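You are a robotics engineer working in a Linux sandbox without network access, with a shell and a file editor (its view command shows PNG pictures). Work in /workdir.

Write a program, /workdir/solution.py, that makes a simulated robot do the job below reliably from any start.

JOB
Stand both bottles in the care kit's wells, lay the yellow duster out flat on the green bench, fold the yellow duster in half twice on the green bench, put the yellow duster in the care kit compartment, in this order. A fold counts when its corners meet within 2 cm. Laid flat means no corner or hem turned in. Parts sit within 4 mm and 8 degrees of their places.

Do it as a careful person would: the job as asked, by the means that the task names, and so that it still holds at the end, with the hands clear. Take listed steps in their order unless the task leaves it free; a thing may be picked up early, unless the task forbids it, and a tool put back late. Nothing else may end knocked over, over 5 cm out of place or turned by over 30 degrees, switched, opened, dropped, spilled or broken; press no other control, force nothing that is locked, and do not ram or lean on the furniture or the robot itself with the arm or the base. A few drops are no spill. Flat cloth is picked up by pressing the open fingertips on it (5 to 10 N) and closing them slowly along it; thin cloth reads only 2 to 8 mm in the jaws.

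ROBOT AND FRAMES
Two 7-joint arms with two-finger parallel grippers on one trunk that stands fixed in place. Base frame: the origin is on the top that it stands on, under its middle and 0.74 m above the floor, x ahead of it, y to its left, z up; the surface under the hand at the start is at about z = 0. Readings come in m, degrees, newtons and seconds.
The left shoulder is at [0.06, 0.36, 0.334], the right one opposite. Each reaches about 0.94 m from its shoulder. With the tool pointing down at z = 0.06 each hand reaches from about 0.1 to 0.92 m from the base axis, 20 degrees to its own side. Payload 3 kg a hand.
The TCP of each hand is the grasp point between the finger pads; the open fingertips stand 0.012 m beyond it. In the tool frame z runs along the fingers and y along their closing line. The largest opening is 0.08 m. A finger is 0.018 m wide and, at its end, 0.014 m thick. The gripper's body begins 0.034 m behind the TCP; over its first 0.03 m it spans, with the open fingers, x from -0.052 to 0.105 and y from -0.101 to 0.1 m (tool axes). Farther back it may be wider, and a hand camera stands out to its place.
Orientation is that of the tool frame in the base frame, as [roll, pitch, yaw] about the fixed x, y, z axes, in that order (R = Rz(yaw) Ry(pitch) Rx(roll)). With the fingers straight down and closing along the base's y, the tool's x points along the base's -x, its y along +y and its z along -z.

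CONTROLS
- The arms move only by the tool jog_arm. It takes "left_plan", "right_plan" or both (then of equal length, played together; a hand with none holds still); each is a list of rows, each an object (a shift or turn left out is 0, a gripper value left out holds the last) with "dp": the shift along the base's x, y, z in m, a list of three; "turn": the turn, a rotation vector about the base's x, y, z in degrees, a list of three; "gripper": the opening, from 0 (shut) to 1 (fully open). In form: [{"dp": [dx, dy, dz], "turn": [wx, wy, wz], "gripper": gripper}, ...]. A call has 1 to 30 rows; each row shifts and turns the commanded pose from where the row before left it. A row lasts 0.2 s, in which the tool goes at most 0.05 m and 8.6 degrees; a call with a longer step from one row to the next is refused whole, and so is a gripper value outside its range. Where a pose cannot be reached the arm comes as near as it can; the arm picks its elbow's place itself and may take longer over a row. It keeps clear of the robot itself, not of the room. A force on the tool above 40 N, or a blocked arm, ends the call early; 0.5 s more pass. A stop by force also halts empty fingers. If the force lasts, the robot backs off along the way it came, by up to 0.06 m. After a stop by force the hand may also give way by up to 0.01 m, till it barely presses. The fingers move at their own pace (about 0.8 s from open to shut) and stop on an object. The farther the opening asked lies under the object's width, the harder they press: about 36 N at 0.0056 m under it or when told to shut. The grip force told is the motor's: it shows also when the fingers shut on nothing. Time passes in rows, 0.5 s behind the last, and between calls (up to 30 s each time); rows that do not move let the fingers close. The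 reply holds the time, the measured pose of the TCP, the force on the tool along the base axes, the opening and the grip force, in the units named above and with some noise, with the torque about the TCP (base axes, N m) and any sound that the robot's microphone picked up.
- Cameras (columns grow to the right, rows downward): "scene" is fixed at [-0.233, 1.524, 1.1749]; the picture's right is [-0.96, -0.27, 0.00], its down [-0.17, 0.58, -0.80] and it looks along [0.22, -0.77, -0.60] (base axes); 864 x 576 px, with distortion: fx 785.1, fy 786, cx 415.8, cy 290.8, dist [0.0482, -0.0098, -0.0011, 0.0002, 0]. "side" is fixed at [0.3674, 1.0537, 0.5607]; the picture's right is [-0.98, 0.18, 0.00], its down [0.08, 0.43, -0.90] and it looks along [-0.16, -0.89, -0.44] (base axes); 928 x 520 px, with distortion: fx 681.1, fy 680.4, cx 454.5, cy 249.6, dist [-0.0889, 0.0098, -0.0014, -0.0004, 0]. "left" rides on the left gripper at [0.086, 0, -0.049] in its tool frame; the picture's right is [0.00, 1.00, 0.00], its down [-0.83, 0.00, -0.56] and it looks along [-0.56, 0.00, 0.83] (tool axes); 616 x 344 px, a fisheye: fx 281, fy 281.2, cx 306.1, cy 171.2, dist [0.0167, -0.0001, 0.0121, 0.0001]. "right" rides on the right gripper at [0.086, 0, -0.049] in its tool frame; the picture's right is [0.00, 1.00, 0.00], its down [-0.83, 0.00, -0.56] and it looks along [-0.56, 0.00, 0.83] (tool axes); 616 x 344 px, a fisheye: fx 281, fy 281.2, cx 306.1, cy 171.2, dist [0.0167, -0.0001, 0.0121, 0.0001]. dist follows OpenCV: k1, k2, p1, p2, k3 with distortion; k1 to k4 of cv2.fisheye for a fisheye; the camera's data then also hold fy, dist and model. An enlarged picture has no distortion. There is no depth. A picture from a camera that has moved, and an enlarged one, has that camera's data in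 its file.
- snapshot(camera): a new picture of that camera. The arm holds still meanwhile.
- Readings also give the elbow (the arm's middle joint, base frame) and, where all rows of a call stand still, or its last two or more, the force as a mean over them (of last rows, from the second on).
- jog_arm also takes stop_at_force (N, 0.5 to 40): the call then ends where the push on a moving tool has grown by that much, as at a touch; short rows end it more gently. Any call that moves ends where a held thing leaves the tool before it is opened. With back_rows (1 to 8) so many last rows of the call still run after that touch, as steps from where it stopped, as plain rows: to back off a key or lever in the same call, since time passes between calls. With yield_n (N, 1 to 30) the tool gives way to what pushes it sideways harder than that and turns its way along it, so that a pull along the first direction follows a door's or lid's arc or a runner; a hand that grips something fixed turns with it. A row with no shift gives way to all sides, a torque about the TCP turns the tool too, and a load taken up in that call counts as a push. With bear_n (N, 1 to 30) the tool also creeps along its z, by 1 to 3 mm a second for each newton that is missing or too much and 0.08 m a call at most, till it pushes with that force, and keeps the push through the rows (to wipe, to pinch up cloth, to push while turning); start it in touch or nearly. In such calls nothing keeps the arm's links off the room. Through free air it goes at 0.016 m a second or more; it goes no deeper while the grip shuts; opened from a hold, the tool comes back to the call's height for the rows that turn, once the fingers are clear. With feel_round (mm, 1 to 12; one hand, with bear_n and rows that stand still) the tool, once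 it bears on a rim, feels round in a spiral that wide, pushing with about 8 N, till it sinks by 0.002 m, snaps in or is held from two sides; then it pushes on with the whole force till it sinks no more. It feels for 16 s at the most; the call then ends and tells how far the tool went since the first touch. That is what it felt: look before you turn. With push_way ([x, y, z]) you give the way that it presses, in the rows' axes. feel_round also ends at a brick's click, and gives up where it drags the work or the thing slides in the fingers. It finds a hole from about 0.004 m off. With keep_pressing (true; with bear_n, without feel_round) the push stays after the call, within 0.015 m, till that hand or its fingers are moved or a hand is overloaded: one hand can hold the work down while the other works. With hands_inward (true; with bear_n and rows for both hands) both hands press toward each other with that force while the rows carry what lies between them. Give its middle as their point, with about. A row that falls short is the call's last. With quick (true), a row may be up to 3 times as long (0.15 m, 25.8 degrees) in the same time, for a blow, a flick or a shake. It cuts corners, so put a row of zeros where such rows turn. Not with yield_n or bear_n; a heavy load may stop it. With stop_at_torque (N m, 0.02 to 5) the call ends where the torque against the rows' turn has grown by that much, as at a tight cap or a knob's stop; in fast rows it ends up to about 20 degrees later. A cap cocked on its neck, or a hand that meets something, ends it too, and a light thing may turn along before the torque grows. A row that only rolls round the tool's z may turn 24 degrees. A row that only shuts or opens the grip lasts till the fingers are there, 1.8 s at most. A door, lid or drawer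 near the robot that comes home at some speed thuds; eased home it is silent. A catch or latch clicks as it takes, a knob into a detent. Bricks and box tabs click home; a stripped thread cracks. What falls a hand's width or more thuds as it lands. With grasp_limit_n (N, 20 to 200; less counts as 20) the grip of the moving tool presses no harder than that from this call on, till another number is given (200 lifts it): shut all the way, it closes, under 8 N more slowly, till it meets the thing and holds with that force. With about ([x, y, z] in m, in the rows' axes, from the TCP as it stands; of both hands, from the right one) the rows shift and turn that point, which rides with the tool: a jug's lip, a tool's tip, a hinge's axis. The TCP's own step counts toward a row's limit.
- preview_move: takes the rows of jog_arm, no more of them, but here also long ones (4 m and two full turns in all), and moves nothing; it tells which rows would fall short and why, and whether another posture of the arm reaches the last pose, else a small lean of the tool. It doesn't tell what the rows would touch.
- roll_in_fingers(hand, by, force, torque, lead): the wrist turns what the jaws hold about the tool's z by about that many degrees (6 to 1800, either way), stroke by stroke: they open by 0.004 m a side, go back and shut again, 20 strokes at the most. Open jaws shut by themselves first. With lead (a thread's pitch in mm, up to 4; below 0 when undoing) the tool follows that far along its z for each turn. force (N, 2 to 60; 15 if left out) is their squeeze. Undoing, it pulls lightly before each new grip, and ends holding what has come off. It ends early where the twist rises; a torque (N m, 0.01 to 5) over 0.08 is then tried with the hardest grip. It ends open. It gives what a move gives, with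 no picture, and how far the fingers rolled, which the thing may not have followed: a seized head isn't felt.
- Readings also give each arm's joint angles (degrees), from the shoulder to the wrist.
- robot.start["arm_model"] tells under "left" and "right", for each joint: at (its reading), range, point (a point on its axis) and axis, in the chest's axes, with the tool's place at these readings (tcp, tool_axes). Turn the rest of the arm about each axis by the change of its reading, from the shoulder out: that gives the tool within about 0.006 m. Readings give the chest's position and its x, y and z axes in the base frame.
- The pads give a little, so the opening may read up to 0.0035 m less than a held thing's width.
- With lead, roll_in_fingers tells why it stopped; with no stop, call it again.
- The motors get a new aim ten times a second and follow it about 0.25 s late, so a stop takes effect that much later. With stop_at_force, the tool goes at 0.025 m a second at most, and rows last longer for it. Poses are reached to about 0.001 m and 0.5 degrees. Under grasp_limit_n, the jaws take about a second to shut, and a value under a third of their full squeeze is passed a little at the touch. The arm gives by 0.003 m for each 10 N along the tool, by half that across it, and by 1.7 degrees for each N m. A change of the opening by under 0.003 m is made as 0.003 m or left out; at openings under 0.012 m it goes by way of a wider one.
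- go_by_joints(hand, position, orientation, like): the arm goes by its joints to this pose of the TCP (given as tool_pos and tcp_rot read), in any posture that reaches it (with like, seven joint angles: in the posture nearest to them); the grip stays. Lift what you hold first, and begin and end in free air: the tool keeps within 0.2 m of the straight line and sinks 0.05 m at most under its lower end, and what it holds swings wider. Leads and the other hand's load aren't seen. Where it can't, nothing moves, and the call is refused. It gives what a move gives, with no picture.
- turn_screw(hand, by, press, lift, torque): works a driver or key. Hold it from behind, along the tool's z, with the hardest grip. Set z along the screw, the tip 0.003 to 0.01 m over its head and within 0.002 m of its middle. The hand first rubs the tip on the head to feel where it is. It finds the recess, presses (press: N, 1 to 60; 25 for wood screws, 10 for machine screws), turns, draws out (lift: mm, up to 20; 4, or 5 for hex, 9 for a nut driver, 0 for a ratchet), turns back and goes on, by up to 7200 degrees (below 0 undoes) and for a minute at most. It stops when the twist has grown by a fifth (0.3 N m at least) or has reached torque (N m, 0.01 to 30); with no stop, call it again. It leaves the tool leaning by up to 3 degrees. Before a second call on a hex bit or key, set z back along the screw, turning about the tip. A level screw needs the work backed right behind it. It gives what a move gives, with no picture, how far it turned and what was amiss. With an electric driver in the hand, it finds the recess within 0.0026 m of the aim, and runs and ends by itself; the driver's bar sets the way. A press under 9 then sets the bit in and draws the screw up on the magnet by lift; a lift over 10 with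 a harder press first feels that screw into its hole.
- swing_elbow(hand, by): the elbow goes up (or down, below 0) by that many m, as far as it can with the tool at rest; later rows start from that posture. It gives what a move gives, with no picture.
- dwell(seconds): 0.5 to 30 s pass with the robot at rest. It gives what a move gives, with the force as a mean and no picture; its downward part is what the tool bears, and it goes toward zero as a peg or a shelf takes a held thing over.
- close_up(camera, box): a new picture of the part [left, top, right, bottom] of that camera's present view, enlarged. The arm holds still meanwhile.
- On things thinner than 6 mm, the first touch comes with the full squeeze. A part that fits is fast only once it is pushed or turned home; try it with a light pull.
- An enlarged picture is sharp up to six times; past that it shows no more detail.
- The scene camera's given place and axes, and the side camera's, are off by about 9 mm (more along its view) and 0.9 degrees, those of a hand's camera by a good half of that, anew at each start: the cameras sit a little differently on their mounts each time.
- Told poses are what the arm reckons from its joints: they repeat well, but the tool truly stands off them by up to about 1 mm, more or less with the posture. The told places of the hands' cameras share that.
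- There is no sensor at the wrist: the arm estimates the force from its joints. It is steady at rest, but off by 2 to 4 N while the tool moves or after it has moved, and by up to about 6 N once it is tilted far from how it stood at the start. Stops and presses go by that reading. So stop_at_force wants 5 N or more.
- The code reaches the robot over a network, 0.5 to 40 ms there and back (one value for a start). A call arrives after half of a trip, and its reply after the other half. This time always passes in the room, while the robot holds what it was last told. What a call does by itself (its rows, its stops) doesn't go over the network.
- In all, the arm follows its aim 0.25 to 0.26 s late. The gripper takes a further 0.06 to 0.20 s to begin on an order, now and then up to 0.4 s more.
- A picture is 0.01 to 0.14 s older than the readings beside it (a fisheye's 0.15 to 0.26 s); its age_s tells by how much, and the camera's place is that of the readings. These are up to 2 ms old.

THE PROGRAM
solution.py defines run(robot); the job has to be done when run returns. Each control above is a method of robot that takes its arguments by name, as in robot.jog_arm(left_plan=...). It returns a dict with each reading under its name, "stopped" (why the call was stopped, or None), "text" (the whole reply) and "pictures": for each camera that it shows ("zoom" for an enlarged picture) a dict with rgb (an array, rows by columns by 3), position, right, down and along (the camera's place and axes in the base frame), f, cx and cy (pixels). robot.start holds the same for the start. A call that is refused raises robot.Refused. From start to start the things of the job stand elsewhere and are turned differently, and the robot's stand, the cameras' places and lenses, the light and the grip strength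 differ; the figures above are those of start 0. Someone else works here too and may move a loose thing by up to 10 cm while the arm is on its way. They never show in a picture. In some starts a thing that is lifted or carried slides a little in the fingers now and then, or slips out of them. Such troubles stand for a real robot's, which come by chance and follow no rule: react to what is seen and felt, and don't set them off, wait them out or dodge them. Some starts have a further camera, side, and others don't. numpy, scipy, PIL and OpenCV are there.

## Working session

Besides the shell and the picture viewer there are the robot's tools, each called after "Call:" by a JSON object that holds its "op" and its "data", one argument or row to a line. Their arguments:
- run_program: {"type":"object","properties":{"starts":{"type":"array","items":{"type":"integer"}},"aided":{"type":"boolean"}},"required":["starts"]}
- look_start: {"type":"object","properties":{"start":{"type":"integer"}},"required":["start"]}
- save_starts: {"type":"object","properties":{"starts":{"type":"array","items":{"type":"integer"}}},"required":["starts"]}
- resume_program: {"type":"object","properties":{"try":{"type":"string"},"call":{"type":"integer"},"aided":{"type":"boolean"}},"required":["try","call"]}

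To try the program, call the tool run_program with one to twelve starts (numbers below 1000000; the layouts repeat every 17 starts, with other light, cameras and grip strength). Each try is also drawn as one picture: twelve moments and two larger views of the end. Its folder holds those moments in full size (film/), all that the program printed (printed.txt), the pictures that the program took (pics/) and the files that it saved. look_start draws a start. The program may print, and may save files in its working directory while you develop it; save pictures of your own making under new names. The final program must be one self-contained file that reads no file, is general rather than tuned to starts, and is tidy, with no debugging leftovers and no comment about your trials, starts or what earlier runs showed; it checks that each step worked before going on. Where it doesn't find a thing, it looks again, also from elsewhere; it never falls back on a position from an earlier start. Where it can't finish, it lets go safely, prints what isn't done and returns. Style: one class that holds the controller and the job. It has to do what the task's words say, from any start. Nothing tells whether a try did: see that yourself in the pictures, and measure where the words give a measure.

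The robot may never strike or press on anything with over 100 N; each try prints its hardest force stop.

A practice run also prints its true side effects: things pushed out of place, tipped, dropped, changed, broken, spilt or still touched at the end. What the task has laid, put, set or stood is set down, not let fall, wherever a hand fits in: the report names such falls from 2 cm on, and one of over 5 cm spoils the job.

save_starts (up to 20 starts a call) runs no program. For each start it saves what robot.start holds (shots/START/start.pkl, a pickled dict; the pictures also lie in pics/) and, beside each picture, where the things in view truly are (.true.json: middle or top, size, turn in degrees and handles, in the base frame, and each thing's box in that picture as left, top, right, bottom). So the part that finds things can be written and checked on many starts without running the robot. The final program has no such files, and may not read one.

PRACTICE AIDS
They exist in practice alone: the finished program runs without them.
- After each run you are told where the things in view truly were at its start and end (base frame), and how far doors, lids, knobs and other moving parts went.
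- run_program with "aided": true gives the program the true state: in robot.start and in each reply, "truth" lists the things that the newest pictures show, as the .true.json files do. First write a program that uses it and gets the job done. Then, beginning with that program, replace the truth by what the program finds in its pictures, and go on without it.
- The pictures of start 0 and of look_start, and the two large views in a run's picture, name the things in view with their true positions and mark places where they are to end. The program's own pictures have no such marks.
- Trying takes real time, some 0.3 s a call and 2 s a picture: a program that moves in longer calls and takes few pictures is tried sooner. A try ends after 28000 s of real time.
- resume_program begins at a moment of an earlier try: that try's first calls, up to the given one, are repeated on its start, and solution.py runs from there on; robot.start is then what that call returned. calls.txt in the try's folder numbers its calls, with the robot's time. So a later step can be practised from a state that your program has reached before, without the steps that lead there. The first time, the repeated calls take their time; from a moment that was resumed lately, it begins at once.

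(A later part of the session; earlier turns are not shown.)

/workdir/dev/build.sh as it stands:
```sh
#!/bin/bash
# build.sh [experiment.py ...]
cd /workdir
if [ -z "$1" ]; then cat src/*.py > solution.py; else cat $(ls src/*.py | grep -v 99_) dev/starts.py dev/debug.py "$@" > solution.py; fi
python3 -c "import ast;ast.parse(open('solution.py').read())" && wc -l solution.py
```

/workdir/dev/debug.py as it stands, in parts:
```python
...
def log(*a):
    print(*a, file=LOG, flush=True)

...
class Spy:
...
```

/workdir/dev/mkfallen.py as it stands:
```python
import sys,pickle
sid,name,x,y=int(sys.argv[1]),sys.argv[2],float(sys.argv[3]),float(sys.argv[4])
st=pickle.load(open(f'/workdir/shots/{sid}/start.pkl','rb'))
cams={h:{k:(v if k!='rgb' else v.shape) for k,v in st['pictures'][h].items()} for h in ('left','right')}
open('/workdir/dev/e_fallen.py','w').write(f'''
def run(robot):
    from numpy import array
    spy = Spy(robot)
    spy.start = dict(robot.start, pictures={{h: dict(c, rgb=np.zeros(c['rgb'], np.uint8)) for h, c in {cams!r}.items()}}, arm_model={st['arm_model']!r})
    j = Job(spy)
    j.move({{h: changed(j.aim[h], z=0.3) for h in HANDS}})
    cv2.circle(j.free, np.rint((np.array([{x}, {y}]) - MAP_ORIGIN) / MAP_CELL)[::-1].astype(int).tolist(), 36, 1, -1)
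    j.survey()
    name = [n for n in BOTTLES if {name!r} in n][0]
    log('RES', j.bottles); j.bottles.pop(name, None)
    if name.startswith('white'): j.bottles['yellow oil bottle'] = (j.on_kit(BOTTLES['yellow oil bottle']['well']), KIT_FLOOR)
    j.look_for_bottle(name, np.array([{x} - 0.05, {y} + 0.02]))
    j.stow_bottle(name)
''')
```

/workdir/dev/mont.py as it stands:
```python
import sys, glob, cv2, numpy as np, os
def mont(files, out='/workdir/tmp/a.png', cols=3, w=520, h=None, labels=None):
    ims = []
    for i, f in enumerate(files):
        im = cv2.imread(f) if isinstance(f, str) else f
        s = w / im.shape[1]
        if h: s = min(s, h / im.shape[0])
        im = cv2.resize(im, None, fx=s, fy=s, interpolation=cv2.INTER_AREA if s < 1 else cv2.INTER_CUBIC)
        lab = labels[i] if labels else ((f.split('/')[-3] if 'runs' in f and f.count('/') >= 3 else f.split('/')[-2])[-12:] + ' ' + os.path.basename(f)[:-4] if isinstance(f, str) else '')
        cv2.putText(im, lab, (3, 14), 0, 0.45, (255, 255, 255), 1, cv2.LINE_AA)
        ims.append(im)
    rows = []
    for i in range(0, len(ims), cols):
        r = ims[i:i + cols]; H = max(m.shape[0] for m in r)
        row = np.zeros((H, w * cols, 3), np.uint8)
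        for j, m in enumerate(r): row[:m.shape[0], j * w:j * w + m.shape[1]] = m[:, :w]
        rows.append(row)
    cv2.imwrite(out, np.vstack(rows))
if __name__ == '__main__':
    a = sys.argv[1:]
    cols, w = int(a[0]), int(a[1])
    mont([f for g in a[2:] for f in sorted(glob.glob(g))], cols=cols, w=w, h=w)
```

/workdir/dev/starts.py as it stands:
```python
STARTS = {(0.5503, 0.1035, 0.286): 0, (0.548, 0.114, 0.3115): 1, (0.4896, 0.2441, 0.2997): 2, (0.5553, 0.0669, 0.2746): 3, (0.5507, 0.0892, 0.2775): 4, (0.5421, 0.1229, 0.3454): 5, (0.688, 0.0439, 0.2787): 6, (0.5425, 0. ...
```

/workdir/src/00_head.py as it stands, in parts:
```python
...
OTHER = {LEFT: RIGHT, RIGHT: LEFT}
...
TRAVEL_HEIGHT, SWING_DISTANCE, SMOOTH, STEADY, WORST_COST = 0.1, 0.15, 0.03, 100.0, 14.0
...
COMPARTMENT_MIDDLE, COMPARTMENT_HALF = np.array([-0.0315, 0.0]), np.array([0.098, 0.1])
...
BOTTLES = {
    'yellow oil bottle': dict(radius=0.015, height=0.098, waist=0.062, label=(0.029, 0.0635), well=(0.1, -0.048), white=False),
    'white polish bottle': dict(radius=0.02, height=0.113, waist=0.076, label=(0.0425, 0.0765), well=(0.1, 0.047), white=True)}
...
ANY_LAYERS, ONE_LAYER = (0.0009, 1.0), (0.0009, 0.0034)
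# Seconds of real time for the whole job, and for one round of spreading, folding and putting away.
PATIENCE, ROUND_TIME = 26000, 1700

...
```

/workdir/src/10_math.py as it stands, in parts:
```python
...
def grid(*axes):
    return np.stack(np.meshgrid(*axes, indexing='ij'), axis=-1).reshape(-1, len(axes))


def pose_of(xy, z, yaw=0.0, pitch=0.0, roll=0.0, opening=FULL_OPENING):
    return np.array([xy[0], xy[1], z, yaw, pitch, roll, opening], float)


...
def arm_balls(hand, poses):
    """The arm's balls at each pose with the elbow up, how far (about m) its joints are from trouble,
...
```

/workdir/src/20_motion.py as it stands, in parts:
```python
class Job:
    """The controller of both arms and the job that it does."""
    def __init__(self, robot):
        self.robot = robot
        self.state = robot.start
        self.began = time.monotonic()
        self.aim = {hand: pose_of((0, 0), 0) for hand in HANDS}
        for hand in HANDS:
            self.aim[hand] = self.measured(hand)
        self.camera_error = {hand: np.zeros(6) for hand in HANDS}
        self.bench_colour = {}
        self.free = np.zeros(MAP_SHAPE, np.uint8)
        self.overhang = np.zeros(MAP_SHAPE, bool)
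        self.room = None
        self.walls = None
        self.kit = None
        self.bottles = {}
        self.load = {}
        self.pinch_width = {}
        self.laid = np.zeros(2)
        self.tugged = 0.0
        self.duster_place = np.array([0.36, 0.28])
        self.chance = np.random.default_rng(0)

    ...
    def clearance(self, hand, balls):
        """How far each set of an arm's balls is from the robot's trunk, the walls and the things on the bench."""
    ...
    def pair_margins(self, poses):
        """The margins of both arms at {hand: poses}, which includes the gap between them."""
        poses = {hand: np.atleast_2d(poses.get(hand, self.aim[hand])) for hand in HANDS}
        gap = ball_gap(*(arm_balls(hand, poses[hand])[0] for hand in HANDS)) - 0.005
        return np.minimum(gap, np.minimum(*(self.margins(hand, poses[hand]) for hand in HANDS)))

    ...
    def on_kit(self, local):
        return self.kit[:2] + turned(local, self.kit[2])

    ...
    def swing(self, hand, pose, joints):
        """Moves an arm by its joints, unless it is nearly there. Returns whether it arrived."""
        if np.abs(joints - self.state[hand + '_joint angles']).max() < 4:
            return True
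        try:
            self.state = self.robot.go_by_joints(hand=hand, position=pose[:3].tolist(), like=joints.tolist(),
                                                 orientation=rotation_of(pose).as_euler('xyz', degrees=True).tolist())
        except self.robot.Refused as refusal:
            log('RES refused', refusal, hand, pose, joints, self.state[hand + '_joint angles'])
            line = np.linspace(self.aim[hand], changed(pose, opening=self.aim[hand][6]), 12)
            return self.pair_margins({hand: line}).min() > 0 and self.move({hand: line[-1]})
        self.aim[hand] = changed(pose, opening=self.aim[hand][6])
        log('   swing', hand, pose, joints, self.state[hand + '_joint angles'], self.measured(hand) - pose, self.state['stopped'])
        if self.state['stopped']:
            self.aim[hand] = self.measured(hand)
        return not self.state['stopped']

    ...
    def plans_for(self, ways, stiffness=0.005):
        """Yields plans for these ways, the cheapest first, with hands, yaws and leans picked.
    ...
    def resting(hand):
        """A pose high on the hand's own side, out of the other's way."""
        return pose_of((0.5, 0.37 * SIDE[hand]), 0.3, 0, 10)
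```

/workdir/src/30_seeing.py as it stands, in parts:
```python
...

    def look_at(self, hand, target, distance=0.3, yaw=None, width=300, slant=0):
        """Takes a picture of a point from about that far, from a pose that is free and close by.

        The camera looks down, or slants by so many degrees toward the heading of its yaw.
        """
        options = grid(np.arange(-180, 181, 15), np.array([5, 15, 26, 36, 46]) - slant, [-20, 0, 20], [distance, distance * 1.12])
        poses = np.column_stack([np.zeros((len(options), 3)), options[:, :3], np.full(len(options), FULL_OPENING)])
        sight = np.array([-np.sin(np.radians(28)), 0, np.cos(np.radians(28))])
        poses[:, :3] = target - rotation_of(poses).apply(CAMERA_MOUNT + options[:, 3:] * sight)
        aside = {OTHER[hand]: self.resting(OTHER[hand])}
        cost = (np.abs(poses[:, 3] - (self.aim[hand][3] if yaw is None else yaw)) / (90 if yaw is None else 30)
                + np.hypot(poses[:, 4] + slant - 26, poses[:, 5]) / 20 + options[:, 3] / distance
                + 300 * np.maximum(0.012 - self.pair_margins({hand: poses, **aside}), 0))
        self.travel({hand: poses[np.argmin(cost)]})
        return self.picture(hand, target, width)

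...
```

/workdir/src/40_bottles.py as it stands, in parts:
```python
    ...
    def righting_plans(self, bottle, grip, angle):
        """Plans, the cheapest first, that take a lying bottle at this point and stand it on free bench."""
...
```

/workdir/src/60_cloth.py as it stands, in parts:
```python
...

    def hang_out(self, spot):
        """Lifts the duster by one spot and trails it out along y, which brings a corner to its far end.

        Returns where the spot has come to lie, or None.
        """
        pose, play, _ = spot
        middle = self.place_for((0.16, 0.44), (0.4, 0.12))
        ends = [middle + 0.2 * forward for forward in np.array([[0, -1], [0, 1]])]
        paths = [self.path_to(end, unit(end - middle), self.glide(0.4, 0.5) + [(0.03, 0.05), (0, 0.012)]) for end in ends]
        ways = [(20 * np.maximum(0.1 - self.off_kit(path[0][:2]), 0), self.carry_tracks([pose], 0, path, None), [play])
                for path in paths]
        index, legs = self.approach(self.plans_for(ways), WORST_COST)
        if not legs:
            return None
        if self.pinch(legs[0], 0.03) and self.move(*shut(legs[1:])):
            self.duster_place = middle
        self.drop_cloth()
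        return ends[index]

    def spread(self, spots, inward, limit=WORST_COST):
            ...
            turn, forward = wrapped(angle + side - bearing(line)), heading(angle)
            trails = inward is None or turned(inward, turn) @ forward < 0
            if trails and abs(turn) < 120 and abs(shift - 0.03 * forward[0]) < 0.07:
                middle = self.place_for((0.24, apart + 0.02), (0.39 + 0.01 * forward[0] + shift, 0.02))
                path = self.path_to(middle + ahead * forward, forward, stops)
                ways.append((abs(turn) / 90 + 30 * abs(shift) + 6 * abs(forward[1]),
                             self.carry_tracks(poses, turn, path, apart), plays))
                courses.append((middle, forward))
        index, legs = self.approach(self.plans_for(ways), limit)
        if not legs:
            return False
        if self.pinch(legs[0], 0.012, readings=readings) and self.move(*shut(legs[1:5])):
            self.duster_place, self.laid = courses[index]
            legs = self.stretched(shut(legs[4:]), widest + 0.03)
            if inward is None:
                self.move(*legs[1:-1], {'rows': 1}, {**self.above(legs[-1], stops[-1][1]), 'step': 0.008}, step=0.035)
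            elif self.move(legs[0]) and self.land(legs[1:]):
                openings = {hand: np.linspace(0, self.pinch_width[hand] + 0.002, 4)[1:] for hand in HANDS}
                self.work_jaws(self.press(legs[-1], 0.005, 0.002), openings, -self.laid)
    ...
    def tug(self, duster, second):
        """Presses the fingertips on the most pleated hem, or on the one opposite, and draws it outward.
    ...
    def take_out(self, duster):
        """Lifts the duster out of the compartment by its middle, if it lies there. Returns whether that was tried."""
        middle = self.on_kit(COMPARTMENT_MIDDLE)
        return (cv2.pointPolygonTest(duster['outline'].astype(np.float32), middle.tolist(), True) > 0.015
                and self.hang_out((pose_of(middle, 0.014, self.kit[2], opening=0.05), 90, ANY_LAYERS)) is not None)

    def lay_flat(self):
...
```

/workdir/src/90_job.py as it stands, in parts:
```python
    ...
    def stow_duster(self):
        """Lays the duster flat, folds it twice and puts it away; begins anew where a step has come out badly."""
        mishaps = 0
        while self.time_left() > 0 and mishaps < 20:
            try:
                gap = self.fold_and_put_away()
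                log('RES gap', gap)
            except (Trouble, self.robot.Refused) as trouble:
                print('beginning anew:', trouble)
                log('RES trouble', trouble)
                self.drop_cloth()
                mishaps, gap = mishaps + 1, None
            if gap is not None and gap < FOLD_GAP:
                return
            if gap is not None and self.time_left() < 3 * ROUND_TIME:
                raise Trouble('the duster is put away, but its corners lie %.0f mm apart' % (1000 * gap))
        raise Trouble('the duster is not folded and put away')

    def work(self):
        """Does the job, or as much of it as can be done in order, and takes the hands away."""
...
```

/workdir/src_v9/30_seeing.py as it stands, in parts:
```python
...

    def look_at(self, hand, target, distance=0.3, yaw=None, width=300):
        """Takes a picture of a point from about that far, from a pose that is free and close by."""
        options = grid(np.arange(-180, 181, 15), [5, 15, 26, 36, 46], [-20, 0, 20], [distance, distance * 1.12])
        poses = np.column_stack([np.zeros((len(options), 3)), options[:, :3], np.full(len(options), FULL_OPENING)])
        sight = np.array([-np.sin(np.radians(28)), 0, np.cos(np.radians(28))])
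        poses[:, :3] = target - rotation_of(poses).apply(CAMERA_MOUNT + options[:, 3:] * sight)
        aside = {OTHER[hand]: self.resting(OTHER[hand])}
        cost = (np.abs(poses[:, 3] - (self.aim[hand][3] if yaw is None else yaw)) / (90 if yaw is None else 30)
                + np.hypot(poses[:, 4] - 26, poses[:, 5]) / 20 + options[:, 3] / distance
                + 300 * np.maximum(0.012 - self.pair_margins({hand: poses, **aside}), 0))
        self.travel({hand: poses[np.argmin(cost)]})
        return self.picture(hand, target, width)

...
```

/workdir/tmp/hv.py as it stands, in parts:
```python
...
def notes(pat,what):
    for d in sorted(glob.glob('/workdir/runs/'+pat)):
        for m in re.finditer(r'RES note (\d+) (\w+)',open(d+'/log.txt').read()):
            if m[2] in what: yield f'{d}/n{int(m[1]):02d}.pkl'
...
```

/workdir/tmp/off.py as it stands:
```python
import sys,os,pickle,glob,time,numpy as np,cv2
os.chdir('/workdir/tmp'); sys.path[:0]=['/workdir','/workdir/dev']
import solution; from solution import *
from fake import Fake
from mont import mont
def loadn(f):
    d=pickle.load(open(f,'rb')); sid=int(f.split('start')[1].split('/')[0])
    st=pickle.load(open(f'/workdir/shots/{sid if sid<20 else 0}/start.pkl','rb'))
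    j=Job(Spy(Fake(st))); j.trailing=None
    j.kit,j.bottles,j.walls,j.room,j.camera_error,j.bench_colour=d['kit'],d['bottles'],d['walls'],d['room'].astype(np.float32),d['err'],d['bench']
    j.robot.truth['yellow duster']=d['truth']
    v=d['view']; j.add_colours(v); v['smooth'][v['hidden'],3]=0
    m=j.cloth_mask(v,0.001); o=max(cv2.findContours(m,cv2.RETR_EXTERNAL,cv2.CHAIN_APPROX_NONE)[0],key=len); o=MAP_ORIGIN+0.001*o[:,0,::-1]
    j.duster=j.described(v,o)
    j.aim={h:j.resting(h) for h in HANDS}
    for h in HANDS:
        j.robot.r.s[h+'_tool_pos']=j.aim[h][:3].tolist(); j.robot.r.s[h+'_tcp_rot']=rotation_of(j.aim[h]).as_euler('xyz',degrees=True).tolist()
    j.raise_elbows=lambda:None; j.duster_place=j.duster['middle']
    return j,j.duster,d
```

```bash
cd /workdir; cat > tmp/right.py <<'E'
from off import *
solution.log=lambda *a:None
j,du,d=loadn('/workdir/runs/076_start209/n01.pkl')
print(j.kit,j.walls,j.bottles)
j.bottles={'white polish bottle': (np.array([ 0.496, -0.242]), 0.0)}
b=BOTTLES['yellow oil bottle']
for name,grip,ang in (('yellow oil bottle',(0.64,-0.469),0),('yellow oil bottle',(0.55,-0.42),40),('white polish bottle',(0.485,-0.386),100),('white polish bottle',(0.45,-0.3),-150),('white polish bottle',(0.55,-0.2),180)):
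    if name[0]=='w': j.bottles={}
    t=time.time();P=j.righting_plans(BOTTLES[name],np.array(grip),ang)
    c,i,legs=P[0]; h=list(legs[0])[0]; T=np.array([l[h] for l in legs])
    print(name,grip,ang,round(c,1),h,round(time.time()-t,1)); print(T[[0,-1]])
    balls,slack,_=arm_balls(h,T); print(' slack',slack); print(' clear',j.clearance(h,balls)); print(' pair',j.pair_margins({h:T,OTHER[h]:j.resting(OTHER[h])}))
E
cd tmp; python3 right.py
```

```text
[  0.272  -0.377 -99.5  ] (np.float64(0.728), np.float64(-0.678)) {'white polish bottle': (array([ 0.302, -0.483]), 0.005)}
yellow oil bottle (0.64, -0.469) 0 34.3 right 0.4
[[  0.64   -0.469   0.016   0.      0.      0.      0.05 ]
 [  0.54   -0.36    0.068  90.    -90.      0.      0.05 ]]
 slack [0.024 0.065 0.018 0.024 0.07  0.079 0.086 0.068]
 clear [ 0.005 -0.     0.044  0.057  0.058  0.016  0.013 -0.036]
 pair [ 0.005 -0.     0.018  0.024  0.058  0.016  0.013 -0.036]
yellow oil bottle (0.55, -0.42) 40 10.8 right 0.3
[[  0.55   -0.42    0.016  40.     30.      0.      0.05 ]
 [  0.48   -0.42    0.068  40.    -60.      0.      0.05 ]]
 slack [0.077 0.116 0.076 0.041 0.023 0.038 0.037 0.012]
 clear [0.005 0.005 0.069 0.105 0.135 0.098 0.066 0.002]
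 pair [0.005 0.005 0.069 0.041 0.023 0.038 0.037 0.002]
white polish bottle (0.485, -0.386) 100 2.0 right 0.3
[[  0.485  -0.386   0.021 100.     30.      0.      0.06 ]
 [  0.48   -0.3     0.082 100.    -60.      0.      0.06 ]]
 slack [0.033 0.061 0.048 0.053 0.072 0.098 0.096 0.073]
 clear [0.025 0.119 0.116 0.114 0.111 0.109 0.108 0.016]
 pair [0.025 0.061 0.048 0.053 0.072 0.098 0.096 0.016]
white polish bottle (0.45, -0.3) -150 7.8 right 0.3
[[  0.45   -0.3     0.021  30.    -15.      0.      0.06 ]
 [  0.48   -0.36    0.082  90.     75.      0.      0.06 ]]
 slack [0.001 0.012 0.055 0.088 0.114 0.134 0.109 0.106]
 clear [0.    0.075 0.14  0.129 0.113 0.113 0.11  0.039]
 pair [0.    0.012 0.055 0.088 0.107 0.107 0.107 0.039]
white polish bottle (0.55, -0.2) 180 4.3 right 0.4
[[  0.55   -0.2     0.021   0.     -0.      0.      0.06 ]
 [  0.48   -0.18    0.082 -90.     90.      0.      0.06 ]]
 slack [0.009 0.056 0.096 0.121 0.133 0.101 0.058 0.058]
 clear [0.028 0.09  0.042 0.01  0.024 0.081 0.089 0.024]
 pair [0.009 0.056 0.042 0.01  0.024 0.081 0.058 0.024]
```

```bash
cd /workdir; sed -n '/^def arm_balls/,/^def ball_gap/p;/^def enclosing_balls/,/^$/p' src/10_math.py | head -70
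```

```text
def enclosing_balls(hand, places, axes, openings, wrist, elbow):
    """Balls (x, y, z, radius) that enclose an arm in each of several postures."""
    local = np.repeat(HAND_BALLS[None, :, :3], len(places), axis=0)
    local[:, :2, 1] = np.outer(openings / 2 + 0.006, [-1, 1])
    links = [wrist + (elbow - wrist) * share for share in np.linspace(0, 1, 6)] + [(elbow + shoulder_of(hand)) / 2]
    centres = np.concatenate([places[:, None] + local @ axes.transpose(0, 2, 1), np.stack(links, axis=1)], axis=1)
    radii = np.concatenate([HAND_BALLS[:, 3], LINK_RADII])
    return np.concatenate([centres, np.broadcast_to(radii[:, None], centres.shape[:2] + (1,))], axis=2)

def arm_balls(hand, poses):
    """The arm's balls at each pose with the elbow up, how far (about m) its joints are from trouble,
    and by how many degrees its forearm is twisted."""
    poses = np.atleast_2d(poses)
    axes, shoulder = rotation_of(poses).as_matrix(), shoulder_of(hand)
    fingers = axes[:, :, 2]
    top = poses[:, :3] - HAND_LENGTH * fingers
    forearm = unit(top - shoulder - [0, 0, UPPER_ARM])
    for _ in range(3):
        hinge = unit(np.cross(forearm, fingers))
        wrist = top + WRIST_OFFSET * np.cross(hinge, fingers)
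        span, line = np.linalg.norm(wrist - shoulder, axis=1, keepdims=True), unit(wrist - shoulder)
        normal = unit(np.cross([0, 0, 1], line))
        foot = (UPPER_ARM ** 2 - FOREARM ** 2 + span ** 2) / (2 * span)
        elbow = shoulder + foot * line + np.sqrt(np.maximum(UPPER_ARM ** 2 - foot ** 2, 0)) * np.cross(line, normal)
        forearm = unit(wrist - elbow + FOREARM_KINK * np.cross(normal, wrist - elbow))
    rough = poses[:, 3] - np.degrees(np.arctan2(line[:, 1], line[:, 0]))
    turn = np.degrees(np.arctan2(dot(hinge, -axes[:, :, 0]), dot(hinge, axes[:, :, 1])))
    turn, bend = SIDE[hand] * (rough + wrapped(turn - rough)), angle_between(forearm, fingers)
    twist = angle_between(hinge, normal)
    degrees = np.min([turn + 195, 105 - turn, bend - 14, 165 - bend, 115 - twist], axis=0)
    slack = np.min([span[:, 0] - SPAN_RANGE[0], SPAN_RANGE[1] - span[:, 0], degrees / 500], axis=0)
    return enclosing_balls(hand, poses[:, :3], axes, poses[:, 6], wrist, elbow), slack, twist


def ball_gap(one, other):
```

```bash
cd /workdir; sed -n 38,48p runs/017_start12/calls.txt | cut -c1-200; python3 dev/mkfallen.py 12 white 0.485 -0.386; dev/build.sh dev/e_fallen.py
```

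```text
38 51.1 s close_up
39 52.9 s jog_arm
40 52.9 s close_up
41 54.3 s jog_arm
42 56.1 s jog_arm
43 59.3 s jog_arm
44 61.0 s jog_arm
45 62.6 s jog_arm
46 62.7 s close_up
47 64.4 s jog_arm
48 64.5 s close_up
2125 solution.py
```

Call:
{"op": "resume_program", "data": {
  "try": "017_start12",
  "call": 44,
  "aided": true
}}

```text
start 12: the program ran to its end; ended at 155 s after 64 calls; force stops 0; side effects: none; picture: runs/093_start12/film.png
truly, at the start (base frame, m): wooden care kit middle [0.292, -0.364, 0.015], turned -88.0 degrees; white polish bottle middle [0.462, -0.155, 0.057], turned -144.0 degrees; yellow oil bottle middle [0.579, -0.22, 0.049], turned 4.0 degrees; yellow duster middle [0.296, 0.315, 0.022], its own corners [[0.253, 0.305, 0.001], [0.312, 0.226, 0.001], [0.258, 0.309, 0.01], [0.248, 0.397, 0.001]], 16% lying open; green bench top [0.338, 0.01, 0.0], turned 90.0 degrees; care kit compartment top [0.291, -0.332, 0.005], turned -88.0 degrees; hand brush middle [0.67, -0.01, 0.039], turned -86.0 degrees; small enamel tin middle [0.675, 0.4, 0.036], turned -120.0 degrees; wood stain tin middle [0.66, 0.51, 0.059], turned -80.0 degrees
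truly, at the end (base frame, m): wooden care kit middle [0.292, -0.364, 0.015], turned -88.0 degrees; white polish bottle middle [0.343, -0.463, 0.062], turned -88.0 degrees; yellow oil bottle middle [0.248, -0.466, 0.054], turned -65.0 degrees; yellow duster middle [0.296, 0.315, 0.022], its own corners [[0.253, 0.305, 0.001], [0.312, 0.226, 0.001], [0.258, 0.309, 0.01], [0.248, 0.397, 0.001]], 16% lying open; green bench top [0.338, 0.01, 0.0], turned 90.0 degrees; care kit compartment top [0.291, -0.332, 0.005], turned -88.0 degrees; small enamel tin middle [0.675, 0.4, 0.036], turned -120.0 degrees; wood stain tin middle [0.66, 0.51, 0.059], turned -80.0 degrees
```

```bash
cd /workdir; grep -a -E "RES|option|!!" runs/093_start12/log.txt | cut -c1-200 | head -30
```

```text
RES {'yellow oil bottle': (array([ 0.247, -0.468]), 0.0)}
RES fallen 0.345 [ 0.509 -0.384] 3
RES fallen 0.44 [ 0.507 -0.384] 3
  option 2.6 445 {'right': array([ 0.507, -0.384,  0.021,  3.   , 30.   ,  0.   ,  0.06 ])}
  !! stopped in row 5 (right hand): the held thing left the tool; the commanded pose is now the measured one [] q=[-1.1, -10.7, -0.1, 133.8, 0.0, 66.8, -1.1] [-2.1, 20.0, -0.1, 124.8, -2.7, 65.2, -3.3
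RES MOVED white polish bottle [0.484, -0.385, 0.02] [0.49, -0.383, 0.02] 90
RES fallen 0.412 [ 0.511 -0.38 ] 6
RES fallen 0.433 [ 0.511 -0.38 ] 6
  option 2.5 445 {'right': array([ 0.511, -0.38 ,  0.021,  6.   , 30.   ,  0.   ,  0.06 ])}
RES MOVED white polish bottle [0.489, -0.382, 0.02] [0.482, -0.299, 0.06] 1
  !! stopped in row 4 (right hand): the force on the tool changed by as much as was asked; the commanded pose now lies on the row's line, as far along as the tool got [] q=[-1.1, -10.8, -0.1, 133.8, -
RES fallen 0.0 [ 0.281 -0.501] 177
RES fallen 0.0 [ 0.281 -0.501] 177
  !! stopped in row 6 (right hand): the held thing left the tool; the commanded pose is now the measured one [] q=[-1.1, -10.7, -0.2, 133.9, 0.0, 66.8, -1.1] [12.8, 5.3, -2.2, 140.5, -11.7, 52.2, -20.
RES fallen 0.0 [ 0.274 -0.506] 177
RES MOVED white polish bottle [0.482, -0.297, 0.057] [0.376, -0.434, 0.094] 0
RES kit [  0.292  -0.364 -87.9  ]
RES MOVED white polish bottle [0.376, -0.434, 0.094] [0.342, -0.462, 0.095] 0
  !! stopped in row 7 (right hand): the force on the tool changed by as much as was asked; the commanded pose now lies on the row's line, as far along as the tool got [] q=[-1.1, -10.7, -0.2, 133.9, -
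RES MOVED white polish bottle [0.342, -0.462, 0.095] [0.343, -0.462, 0.062] 0
RES first white polish bottle -0.00010000000000000286 [ 0.343 -0.462  0.147 40.    20.     0.     0.   ]
RES check white polish bottle [-0.001  0.   ]
```

View /workdir/runs/093_start12/film.png

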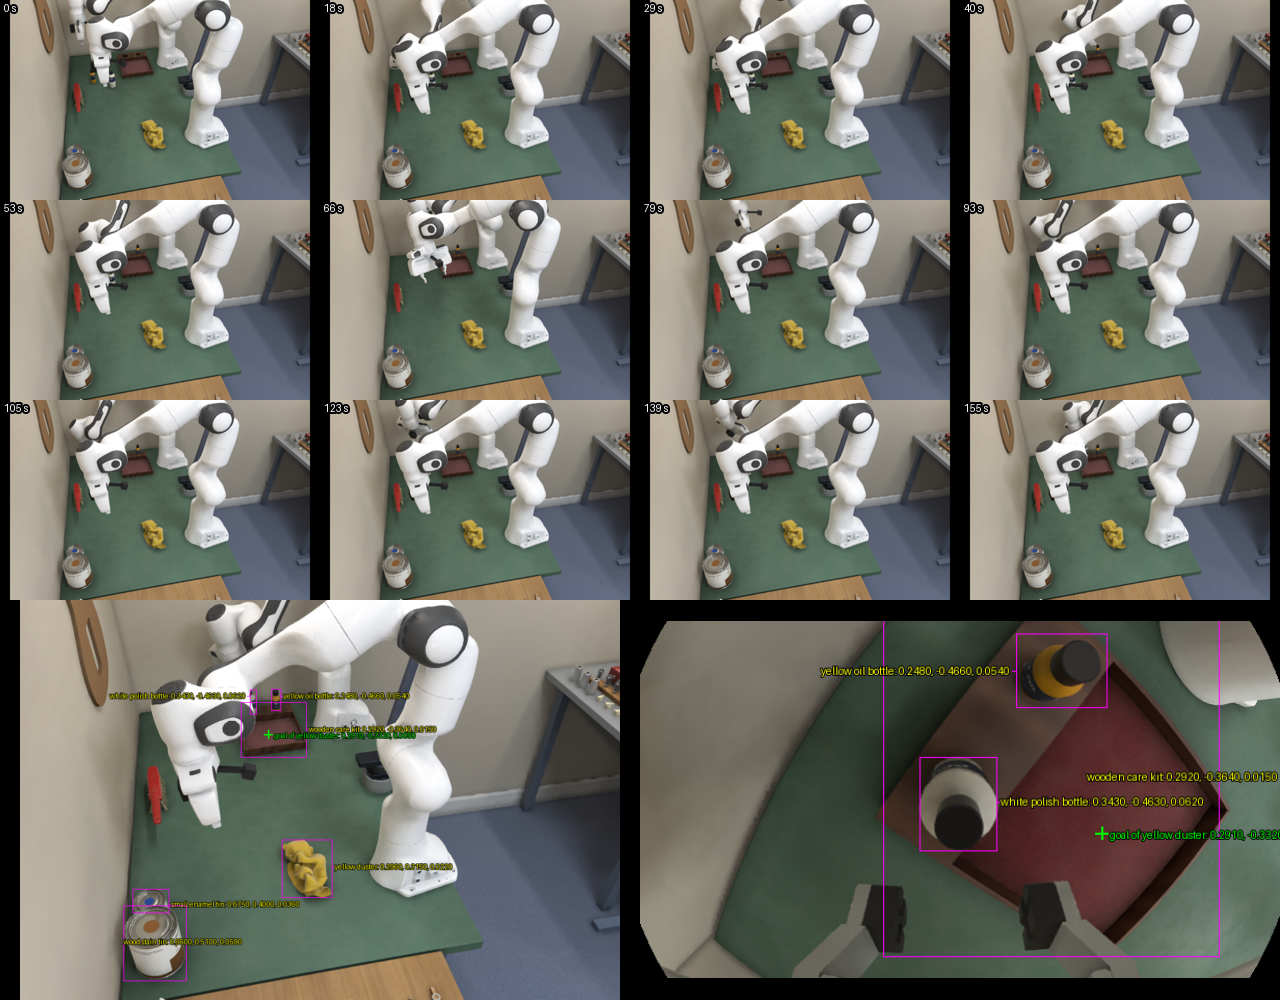

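```bash
cd /workdir; cat dev/fake.py | cut -c1-200 | head -50; cat dev/e_all.py | cut -c1-200; cat > tmp/chk.py <<'E'
from off import *
import re
solution.log=lambda *a:None
Job.note=lambda *a,**k:None; Job.note_close=lambda *a,**k:None
# tug rejection, take_out
tugs=[];ins=[]
for f in sorted(glob.glob('/workdir/runs/090_start*/log.txt')):
    for l in open(f,errors='ignore'):
        m=re.match(r'RES note (\d+) (\w+)',l)
        if m and m[2]=='tug': tugs.append(f.replace('log.txt','n%02d.pkl'%int(m[1])))
        if m and m[2]=='IN': ins.append(f.replace('log.txt','n%02d.pkl'%int(m[1])))
print(len(tugs),len(ins))
def approach(self,plans,limit,checked=1):
    for cost,index,legs in itertools.islice(plans,4):
        self.res=(round(cost,1),index,limit); return None,None
    self.res=None; return None,None
Job.approach=approach
for f in tugs[::max(1,len(tugs)//14)]:
    j,du,d=loadn(f); t=time.time(); j.tug(du,False); print('tug',f[-20:],j.res,round(time.time()-t,1))
for f in ins:
    j,du,d=loadn(f); j.res='no'; j.take_out(du); print('take',f[-20:],j.res)
E
cd tmp; timeout 250 python3 chk.py
```

```text
"""a kinematic stand-in for the robot: replays a picture, to catch slips of the pen offline"""
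import sys,os,pickle,numpy as np
from scipy.spatial.transform import Rotation
class Fake:
    Refused=Exception
    def __init__(s,start):
        s.start=start; s.s={k:v for k,v in start.items() if k!='pictures'}; s.rows=0
    def jog_arm(s,**kw):
        st=dict(s.s); st['stopped']=None; st['text']='clock'
        for h in ('left','right'):
            if h+'_plan' in kw:
                assert 1<=len(kw[h+'_plan'])<=30
                p=np.array(st[h+'_tool_pos']); r=Rotation.from_euler('xyz',st[h+'_tcp_rot'],degrees=True)
                for row in kw[h+'_plan']:
                    q=3 if kw.get('quick') else 1
                    assert np.linalg.norm(row['dp'])<=0.05*q and np.linalg.norm(row['turn'])<=8.6*q,row
                    p=p+row['dp']; r=Rotation.from_rotvec(row['turn'],degrees=True)*r
                    st[h+'_opening']=max(row['gripper']*0.08,0.002)
                st[h+'_tool_pos']=p.round(4).tolist(); st[h+'_tcp_rot']=r.as_euler('xyz',degrees=True).tolist(); n=len(kw[h+'_plan'])
        if kw.get('quick'): print('   quick',[(round(np.linalg.norm(r['dp'])*1000),round(np.linalg.norm(r['turn']))) for r in kw['left_plan']])
        st['clock']+=0.2*n+0.5; s.s=st
        return st

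PATIENCE, ROUND_TIME = 3900, -5000
import traceback
def run(robot):
    j = Job(Spy(robot))
    try:
        j.survey()
        for name in BOTTLES:
            try: j.stow_bottle(name)
            except Trouble as t: log('RES trouble', t)
        while j.time_left() > 0:
            j.stow_duster()
            j.note(what='DONE')
            try: j.check_bottles()
            except Trouble as t: log('RES trouble', t)
    except Trouble as t: log('RES trouble', t)
    except Exception: log('RES crash', traceback.format_exc())
    j.drop_cloth()
    j.travel({})
100 15
tug 090_start340/n07.pkl (np.float64(14.0), 0, 42.0) 0.2
tug 090_start340/n37.pkl (np.float64(3.7), 0, 42.0) 0.1
tug 090_start341/n37.pkl (np.float64(18.3), 0, 42.0) 0.2
tug 090_start342/n24.pkl (np.float64(5.0), 0, 42.0) 0.2
tug 090_start343/n24.pkl (np.float64(1.6), 0, 42.0) 0.1
tug 090_start344/n25.pkl (np.float64(20.6), 1, 42.0) 0.2
tug 090_start346/n21.pkl (np.float64(2.4), 0, 42.0) 0.2
tug 090_start347/n30.pkl (np.float64(2.0), 0, 42.0) 0.1
tug 090_start350/n26.pkl (np.float64(8.0), 0, 42.0) 0.2
tug 090_start350/n51.pkl (np.float64(3.0), 0, 42.0) 0.1
tug 090_start352/n17.pkl (np.float64(7.7), 0, 42.0) 0.1
tug 090_start353/n11.pkl (np.float64(1.5), 0, 42.0) 0.1
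tug 090_start354/n14.pkl (np.float64(6.6), 0, 42.0) 0.2
tug 090_start355/n06.pkl (np.float64(15.6), 0, 42.0) 0.1
tug 090_start355/n27.pkl (np.float64(2.6), 0, 42.0) 0.1
take 090_start344/n40.pkl (np.float64(21.0), 1, 14.0)
take 090_start344/n42.pkl (np.float64(21.0), 1, 14.0)
take 090_start346/n31.pkl (np.float64(11.1), 1, 14.0)
take 090_start346/n33.pkl (np.float64(11.1), 1, 14.0)
take 090_start346/n52.pkl (np.float64(11.1), 1, 14.0)
take 090_start346/n54.pkl (np.float64(11.1), 1, 14.0)
take 090_start347/n17.pkl (np.float64(8.8), 0, 14.0)
take 090_start347/n19.pkl (np.float64(8.7), 0, 14.0)
take 090_start347/n49.pkl (np.float64(8.7), 0, 14.0)
take 090_start352/n30.pkl (np.float64(11.1), 0, 14.0)
take 090_start352/n32.pkl (np.float64(11.1), 0, 14.0)
take 090_start353/n21.pkl (np.float64(11.0), 1, 14.0)
take 090_start353/n23.pkl (np.float64(11.0), 1, 14.0)
take 090_start353/n45.pkl (np.float64(11.0), 1, 14.0)
take 090_start353/n47.pkl (np.float64(11.0), 1, 14.0)
```

```bash
cd /workdir; cat src/10_math.py | sed -n 1,175p; python3 -c "import pyflakes" ; python3 -c "import pycodestyle"
```

```text
def unit(vectors):
    return np.asarray(vectors, float) / np.maximum(np.linalg.norm(vectors, axis=-1, keepdims=True), 1e-9)


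def dot(one, other):
    return np.sum(one * other, axis=-1)


def angle_between(one, other):
    return np.degrees(np.arccos(np.clip(dot(one, other), -1, 1)))


def heading(degrees):
    return np.array([np.cos(np.radians(degrees)), np.sin(np.radians(degrees))])


def bearing(vector):
    return float(np.degrees(np.arctan2(vector[1], vector[0])))


def across(vector):
    return np.array([-vector[1], vector[0]])


def wrapped(degrees, period=360.0):
    return (degrees + period / 2) % period - period / 2


def turned(vectors, degrees):
    """Plane vectors turned about the vertical."""
    along = heading(degrees)
    return np.asarray(vectors, float) @ np.array([along, across(along)])


def raised(points, z):
    """Plane points at height z."""
    points = np.asarray(points, float)
    return np.concatenate([points, np.broadcast_to(z, points.shape[:-1])[..., None]], axis=-1)


def span_of(points):
    """The greatest distance between two of these points."""
    return np.linalg.norm(points[:, None] - points, axis=2).max(initial=0)


def grid(*axes):
    return np.stack(np.meshgrid(*axes, indexing='ij'), axis=-1).reshape(-1, len(axes))


def pose_of(xy, z, yaw=0.0, pitch=0.0, roll=0.0, opening=FULL_OPENING):
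    return np.array([xy[0], xy[1], z, yaw, pitch, roll, opening], float)


def changed(pose, xy=None, z=None, yaw=None, pitch=None, roll=None, opening=None):
    pose = np.array(pose, float)
    for place, value in zip((slice(0, 2), 2, 3, 4, 5, 6), (xy, z, yaw, pitch, roll, opening)):
        if value is not None:
            pose[..., place] = value
    return pose


def shut(legs):
    return [{hand: changed(pose, opening=0.0) for hand, pose in leg.items()} for leg in legs]


def rotation_of(pose):
    yaw, pitch, roll = np.moveaxis(pose[..., 3:6], -1, 0)
    turn = Rotation.from_rotvec(np.stack([0 * yaw, 0 * yaw, yaw], axis=-1), degrees=True)
    return turn * Rotation.from_rotvec(np.stack([-roll, pitch, 0 * yaw], axis=-1), degrees=True) * FINGERS_DOWN


def oriented(pose, rotation):
    """The pose with this orientation, and a yaw close to its own."""
    up = -rotation.apply([0, 0, 1])
    lean = unit(up[:2]) * np.degrees(np.arccos(np.clip(up[2], -1, 1)))
    upright = rotation_of(pose_of((0, 0), 0, 0, *lean)).inv() * rotation
    yaw = pose[3] + wrapped(-upright.as_rotvec(degrees=True)[2] - pose[3])
    return changed(pose, None, None, yaw, *turned(lean, -yaw))


def tipped(pose, toward, degrees):
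    """The pose turned about its TCP so that the wrist goes toward a direction in the plane."""
    return oriented(pose, Rotation.from_rotvec(raised(across(toward), 0.0) * degrees, degrees=True) * rotation_of(pose))


def drawn_back(pose, distance):
    """The pose moved back along the fingers."""
    pose = np.array(pose, float)
    pose[..., :3] -= distance * rotation_of(pose).apply([0, 0, 1])
    return pose


def shoulder_of(hand):
    return np.array([0.06, 0.36 * SIDE[hand], 0.334])


def enclosing_balls(hand, places, axes, openings, wrist, elbow):
    """Balls (x, y, z, radius) that enclose an arm in each of several postures."""
    local = np.repeat(HAND_BALLS[None, :, :3], len(places), axis=0)
    local[:, :2, 1] = np.outer(openings / 2 + 0.006, [-1, 1])
    links = [wrist + (elbow - wrist) * share for share in np.linspace(0, 1, 6)] + [(elbow + shoulder_of(hand)) / 2]
    centres = np.concatenate([places[:, None] + local @ axes.transpose(0, 2, 1), np.stack(links, axis=1)], axis=1)
    radii = np.concatenate([HAND_BALLS[:, 3], LINK_RADII])
    return np.concatenate([centres, np.broadcast_to(radii[:, None], centres.shape[:2] + (1,))], axis=2)


def arm_balls(hand, poses):
    """The arm's balls at each pose with the elbow up, how far (about m) its joints are from trouble,
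    and by how many degrees its forearm is twisted."""
    poses = np.atleast_2d(poses)
    axes, shoulder = rotation_of(poses).as_matrix(), shoulder_of(hand)
    fingers = axes[:, :, 2]
    top = poses[:, :3] - HAND_LENGTH * fingers
    forearm = unit(top - shoulder - [0, 0, UPPER_ARM])
    for _ in range(3):
        hinge = unit(np.cross(forearm, fingers))
        wrist = top + WRIST_OFFSET * np.cross(hinge, fingers)
        span, line = np.linalg.norm(wrist - shoulder, axis=1, keepdims=True), unit(wrist - shoulder)
        normal = unit(np.cross([0, 0, 1], line))
        foot = (UPPER_ARM ** 2 - FOREARM ** 2 + span ** 2) / (2 * span)
        elbow = shoulder + foot * line + np.sqrt(np.maximum(UPPER_ARM ** 2 - foot ** 2, 0)) * np.cross(line, normal)
        forearm = unit(wrist - elbow + FOREARM_KINK * np.cross(normal, wrist - elbow))
    rough = poses[:, 3] - np.degrees(np.arctan2(line[:, 1], line[:, 0]))
    turn = np.degrees(np.arctan2(dot(hinge, -axes[:, :, 0]), dot(hinge, axes[:, :, 1])))
    turn, bend = SIDE[hand] * (rough + wrapped(turn - rough)), angle_between(forearm, fingers)
    twist = angle_between(hinge, normal)
    degrees = np.min([turn + 195, 105 - turn, bend - 14, 165 - bend, 115 - twist], axis=0)
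    slack = np.min([span[:, 0] - SPAN_RANGE[0], SPAN_RANGE[1] - span[:, 0], degrees / 500], axis=0)
    return enclosing_balls(hand, poses[:, :3], axes, poses[:, 6], wrist, elbow), slack, twist


def ball_gap(one, other):
    """The least distance between two sets of balls, for each pose."""
    apart = np.linalg.norm(one[..., :, None, :3] - other[..., None, :, :3], axis=-1)
    return (apart - one[..., :, None, 3] - other[..., None, :, 3]).min(axis=(-2, -1))


def rays_of(view, pixels):
    """Directions, in the camera's axes, in which these pixels look."""
    pixels = np.asarray(pixels, float).reshape(-1, 2)
    flat = (pixels - [view['cx'], view['cy']]) / [view['f'], view.get('fy', view['f'])]
    if view.get('model') == 'fisheye':
        flat = cv2.fisheye.undistortPoints(flat[None], np.eye(3), np.array(view['dist'], float))[0]
    rays = np.column_stack([flat, np.ones(len(flat))])
    return rays / np.linalg.norm(rays, axis=1, keepdims=True)


def pixels_of(view, points):
    """Where points of the base frame show in a picture."""
    local = (np.asarray(points, float) - view['place']) @ view['axes']
    flat = local[..., :2] / np.maximum(local[..., 2:], 1e-3)
    if view.get('model') == 'fisheye':
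        radius = np.maximum(np.linalg.norm(flat, axis=-1, keepdims=True), 1e-9)
        angle = np.arctan(radius)
        flat = flat / radius * angle * np.polyval([*view['dist'][3::-1], 1.0], angle ** 2)
    return flat * [view['f'], view.get('fy', view['f'])] + [view['cx'], view['cy']]


def on_level(view, pixels, z):
    """The points (x, y) at height z that these pixels show."""
    rays = rays_of(view, pixels) @ view['axes'].T
    reach = (z - view['place'][2]) / np.minimum(rays[:, 2:], -1e-3)
    return view['place'][:2] + rays[:, :2] * reach


def top_view(view, image, origin, shape, cell, z=0.0, fill=0.0):
    """An image of this view redrawn from above at height z: rows along x, columns along y."""
    x, y = np.meshgrid(*(origin[i] + cell * np.arange(shape[i]) for i in (0, 1)), indexing='ij')
    pixels = pixels_of(view, np.dstack([x, y, np.full_like(x, z)])).astype(np.float32)
    return cv2.remap(image.astype(np.float32), pixels[..., 0], pixels[..., 1], cv2.INTER_LINEAR,
                     borderValue=(fill,) * 4)

Traceback (most recent call last):
  File "<string>", line 1, in <module>
    import pyflakes
ModuleNotFoundError: No module named 'pyflakes'
Traceback (most recent call last):
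  File "<string>", line 1, in <module>
    import pycodestyle
ModuleNotFoundError: No module named 'pycodestyle'
```

```bash
cd /workdir/tmp; cat > chk2.py <<'E'
from off import *
solution.log=lambda *a:None
def approach(self,plans,limit,checked=1):
    for cost,index,legs in itertools.islice(plans,2):
        h=list(legs[0])[0]; T=np.array([l[h] for l in legs]); print(round(cost,1),index,h); print(T[[0,1,4,5,-1]]); print(self.pair_margins({h:T,OTHER[h]:self.resting(OTHER[h])}), arm_balls(h,T)[1])
    return None,None
Job.approach=approach
for f in ('344/n40','346/n31'):
    j,du,d=loadn('/workdir/runs/090_start%s.pkl'%f); print(j.kit); j.take_out(du)
E
python3 chk2.py
```

```text
[ 0.276 -0.437 83.76 ]
21.0 1 right
[[  0.273  -0.469   0.014  -6.24   20.      0.      0.05 ]
 [  0.273  -0.469   0.1    -6.24   30.      0.      0.05 ]
 [  0.4    -0.18    0.462  -6.24    0.      0.      0.05 ]
 [  0.4    -0.18    0.427  -6.24    0.      0.      0.05 ]
 [  0.4     0.32    0.024  -6.24  -10.      0.      0.05 ]]
[0.002 0.019 0.088 0.107 0.107 0.107 0.107 0.063 0.037 0.01 ] [0.002 0.019 0.112 0.14  0.135 0.125 0.108 0.067 0.042 0.01 ]
21.0 1 right
[[  0.273  -0.469   0.014  -6.24   20.      0.      0.05 ]
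 [  0.273  -0.469   0.1    -6.24   30.      0.      0.05 ]
 [  0.4    -0.18    0.462  -6.24    0.      0.      0.05 ]
 [  0.4    -0.18    0.427  -6.24    0.      0.      0.05 ]
 [  0.4     0.32    0.024  -6.24  -10.      0.      0.05 ]]
[0.002 0.019 0.088 0.107 0.107 0.107 0.107 0.063 0.037 0.01 ] [0.002 0.019 0.112 0.14  0.135 0.125 0.108 0.067 0.042 0.01 ]
[  0.295  -0.375 177.34 ]
11.1 1 right
[[  0.326  -0.376   0.014  -2.66   20.      0.      0.05 ]
 [  0.326  -0.376   0.1    -2.66   20.      0.      0.05 ]
 [  0.4    -0.18    0.462  -2.66    0.      0.      0.05 ]
 [  0.4    -0.18    0.427  -2.66    0.      0.      0.05 ]
 [  0.4     0.32    0.024  -2.66  -10.      0.      0.05 ]]
[0.014 0.011 0.107 0.107 0.107 0.107 0.107 0.065 0.039 0.012] [0.017 0.011 0.111 0.143 0.135 0.125 0.108 0.067 0.044 0.012]
14.4 1 right
[[  0.326  -0.376   0.014  87.34   20.      0.      0.05 ]
 [  0.326  -0.376   0.1    87.34    0.    -30.      0.05 ]
 [  0.4    -0.18    0.462  87.34    0.      0.      0.05 ]
 [  0.4    -0.18    0.427  87.34    0.      0.      0.05 ]
 [  0.4     0.32    0.024  87.34  -10.      0.      0.05 ]]
[0.012 0.051 0.095 0.107 0.107 0.107 0.107 0.067 0.04  0.029] [0.012 0.051 0.095 0.135 0.135 0.125 0.108 0.067 0.04  0.029]
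```

```bash
cd /workdir; python3 - <<'E'
import re
def sub(f,a,b):
    s=open(f).read(); assert s.count(a)==1,(f,a,s.count(a)); open(f,'w').write(s.replace(a,b))
c='src/60_cloth.py'
sub(c,"def hang_out(self, spot):","def hang_out(self, spot, limit=WORST_COST):")
sub(c,"""        index, legs = self.approach(self.plans_for(ways), WORST_COST)
        if not legs:
            return None""","""        index, legs = self.approach(self.plans_for(ways), limit)
        if not legs:
            return None""")
sub(c,"""        middle = self.on_kit(COMPARTMENT_MIDDLE)
        return (cv2.pointPolygonTest(duster['outline'].astype(np.float32), middle.tolist(), True) > 0.015
                and self.hang_out((pose_of(middle, 0.014, self.kit[2], opening=0.05), 90, ANY_LAYERS)) is not None)""",
"""        middle = self.on_kit(COMPARTMENT_MIDDLE)
        spot = pose_of(middle, 0.014, self.kit[2], opening=0.05), 90, ANY_LAYERS
        return (cv2.pointPolygonTest(duster['outline'].astype(np.float32), middle.tolist(), True) > 0.015
                and self.hang_out(spot, 2 * WORST_COST) is not None)""")
s='src/30_seeing.py'
sub(s,'''width=300, slant=0):
        """Takes a picture of a point from about that far, from a pose that is free and close by.

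        The camera looks down, or slants by so many degrees toward the heading of its yaw.
        """
        options = grid(np.arange(-180, 181, 15), np.array([5, 15, 26, 36, 46]) - slant, [-20, 0, 20], [distance, distance * 1.12])''',
'''width=300):
        """Takes a picture of a point from about that far above, from a pose that is free and close by."""
        options = grid(np.arange(-180, 181, 15), [5, 15, 26, 36, 46], [-20, 0, 20], [distance, distance * 1.12])''')
sub(s,"poses[:, 4] + slant - 26","poses[:, 4] - 26")
j='src/90_job.py'
sub(j,"""            except (Trouble, self.robot.Refused) as trouble:
                print('beginning anew:', trouble)""","""            except self.setbacks as trouble:
                print('beginning anew:', trouble)""")
sub(j,"""        except (Trouble, self.robot.Refused) as trouble:
            print('stopped:', trouble)""","""        except self.setbacks as trouble:
            print('stopped:', trouble)""")
sub('src/20_motion.py',"""        self.began = time.monotonic()
""","""        self.began = time.monotonic()
        self.setbacks = (Trouble, robot.Refused, ValueError, IndexError, cv2.error)
""")
sub(j,"log('RES trouble', trouble)","log('RES trouble', trouble, __import__('traceback').format_exc()[-600:] if not isinstance(trouble, Trouble) else '')")
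E
grep -n "slant\|bear_n" src/*.py | cut -c1-150
cat > dev/final.py <<'E'
"""builds the clean solution from src: drops the log and note statements"""
import ast,glob,sys,re
src=''.join(open(f).read() for f in sorted(glob.glob('/workdir/src/*.py')))
drop=set()
for n in ast.walk(ast.parse(src)):
    if isinstance(n,ast.Expr) and isinstance(n.value,ast.Call):
        f=n.value.func
        if getattr(f,'id',None)=='log' or (isinstance(f,ast.Attribute) and f.attr in('note','note_close')):
            drop|=set(range(n.lineno,n.end_lineno+1))
out=''.join(l for i,l in enumerate(src.splitlines(True),1) if i not in drop).replace(' as refusal:',':')
if len(sys.argv)>2: out=out.replace('PATIENCE, ROUND_TIME = 26000,','PATIENCE, ROUND_TIME = %s,'%sys.argv[2])
tree=ast.parse(out); open(sys.argv[1],'w').write(out)
for fn in ast.walk(tree):
    if isinstance(fn,ast.FunctionDef):
        st={n.id for n in ast.walk(fn) if isinstance(n,ast.Name) and isinstance(n.ctx,ast.Store)}|{a.arg for a in fn.args.args}
        ld={n.id for n in ast.walk(fn) if isinstance(n,ast.Name) and isinstance(n.ctx,ast.Load)}
        if st-ld-{'_','self'}: print('unused in',fn.name,st-ld-{'_','self'})
        if len(re.findall(r'\b'+fn.name+r'\b',out))<2 and fn.name!='run' and fn.name!='__init__': print('never called',fn.name)
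for n in set(re.findall(r'\b[A-Z][A-Z_]{3,}\b',out)):
    if len(re.findall(r'\b'+n+r'\b',out))<2 and 'cv2.'+n not in out: print('unused const',n)
for a in set(re.findall(r'self\.(\w+) =',out)):
    if len(re.findall(r'self\.'+a+r'\b',out))<2: print('unused attr',a)
L=out.splitlines(); print(len(L),'lines; over 120:',sum(len(l)>120 for l in L),'max',max(map(len,L)))
E
python3 dev/final.py tmp/clean.py
cat > dev/e_run.py <<'E'

PATIENCE = 9900
import traceback
def run(robot):
    try:
        Job(Spy(robot)).work()
        log('RES ended')
    except Exception:
        log('RES crash', traceback.format_exc()); raise
E
dev/build.sh dev/e_run.py; cat dev/starts.py | cut -c1-150 | head -3
```

```text
src/20_motion.py:83:            if 'bear_n' not in options:
src/20_motion.py:86:            if not arrived or 'bear_n' in options:
src/40_bottles.py:77:                self.move({hand: self.aim[hand], 'rows': 2}, bear_n=10, feel_round=width, push_way=[0, 0, -1])
unused in plan_landing {'cost'}
1999 lines; over 120: 54 max 132
2119 solution.py
STARTS = {(0.5503, 0.1035, 0.286): 0, (0.548, 0.114, 0.3115): 1, (0.4896, 0.2441, 0.2997): 2, (0.5553, 0.0669, 0.2746): 3, (0.5507, 0.0892, 0.2775): 4
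```

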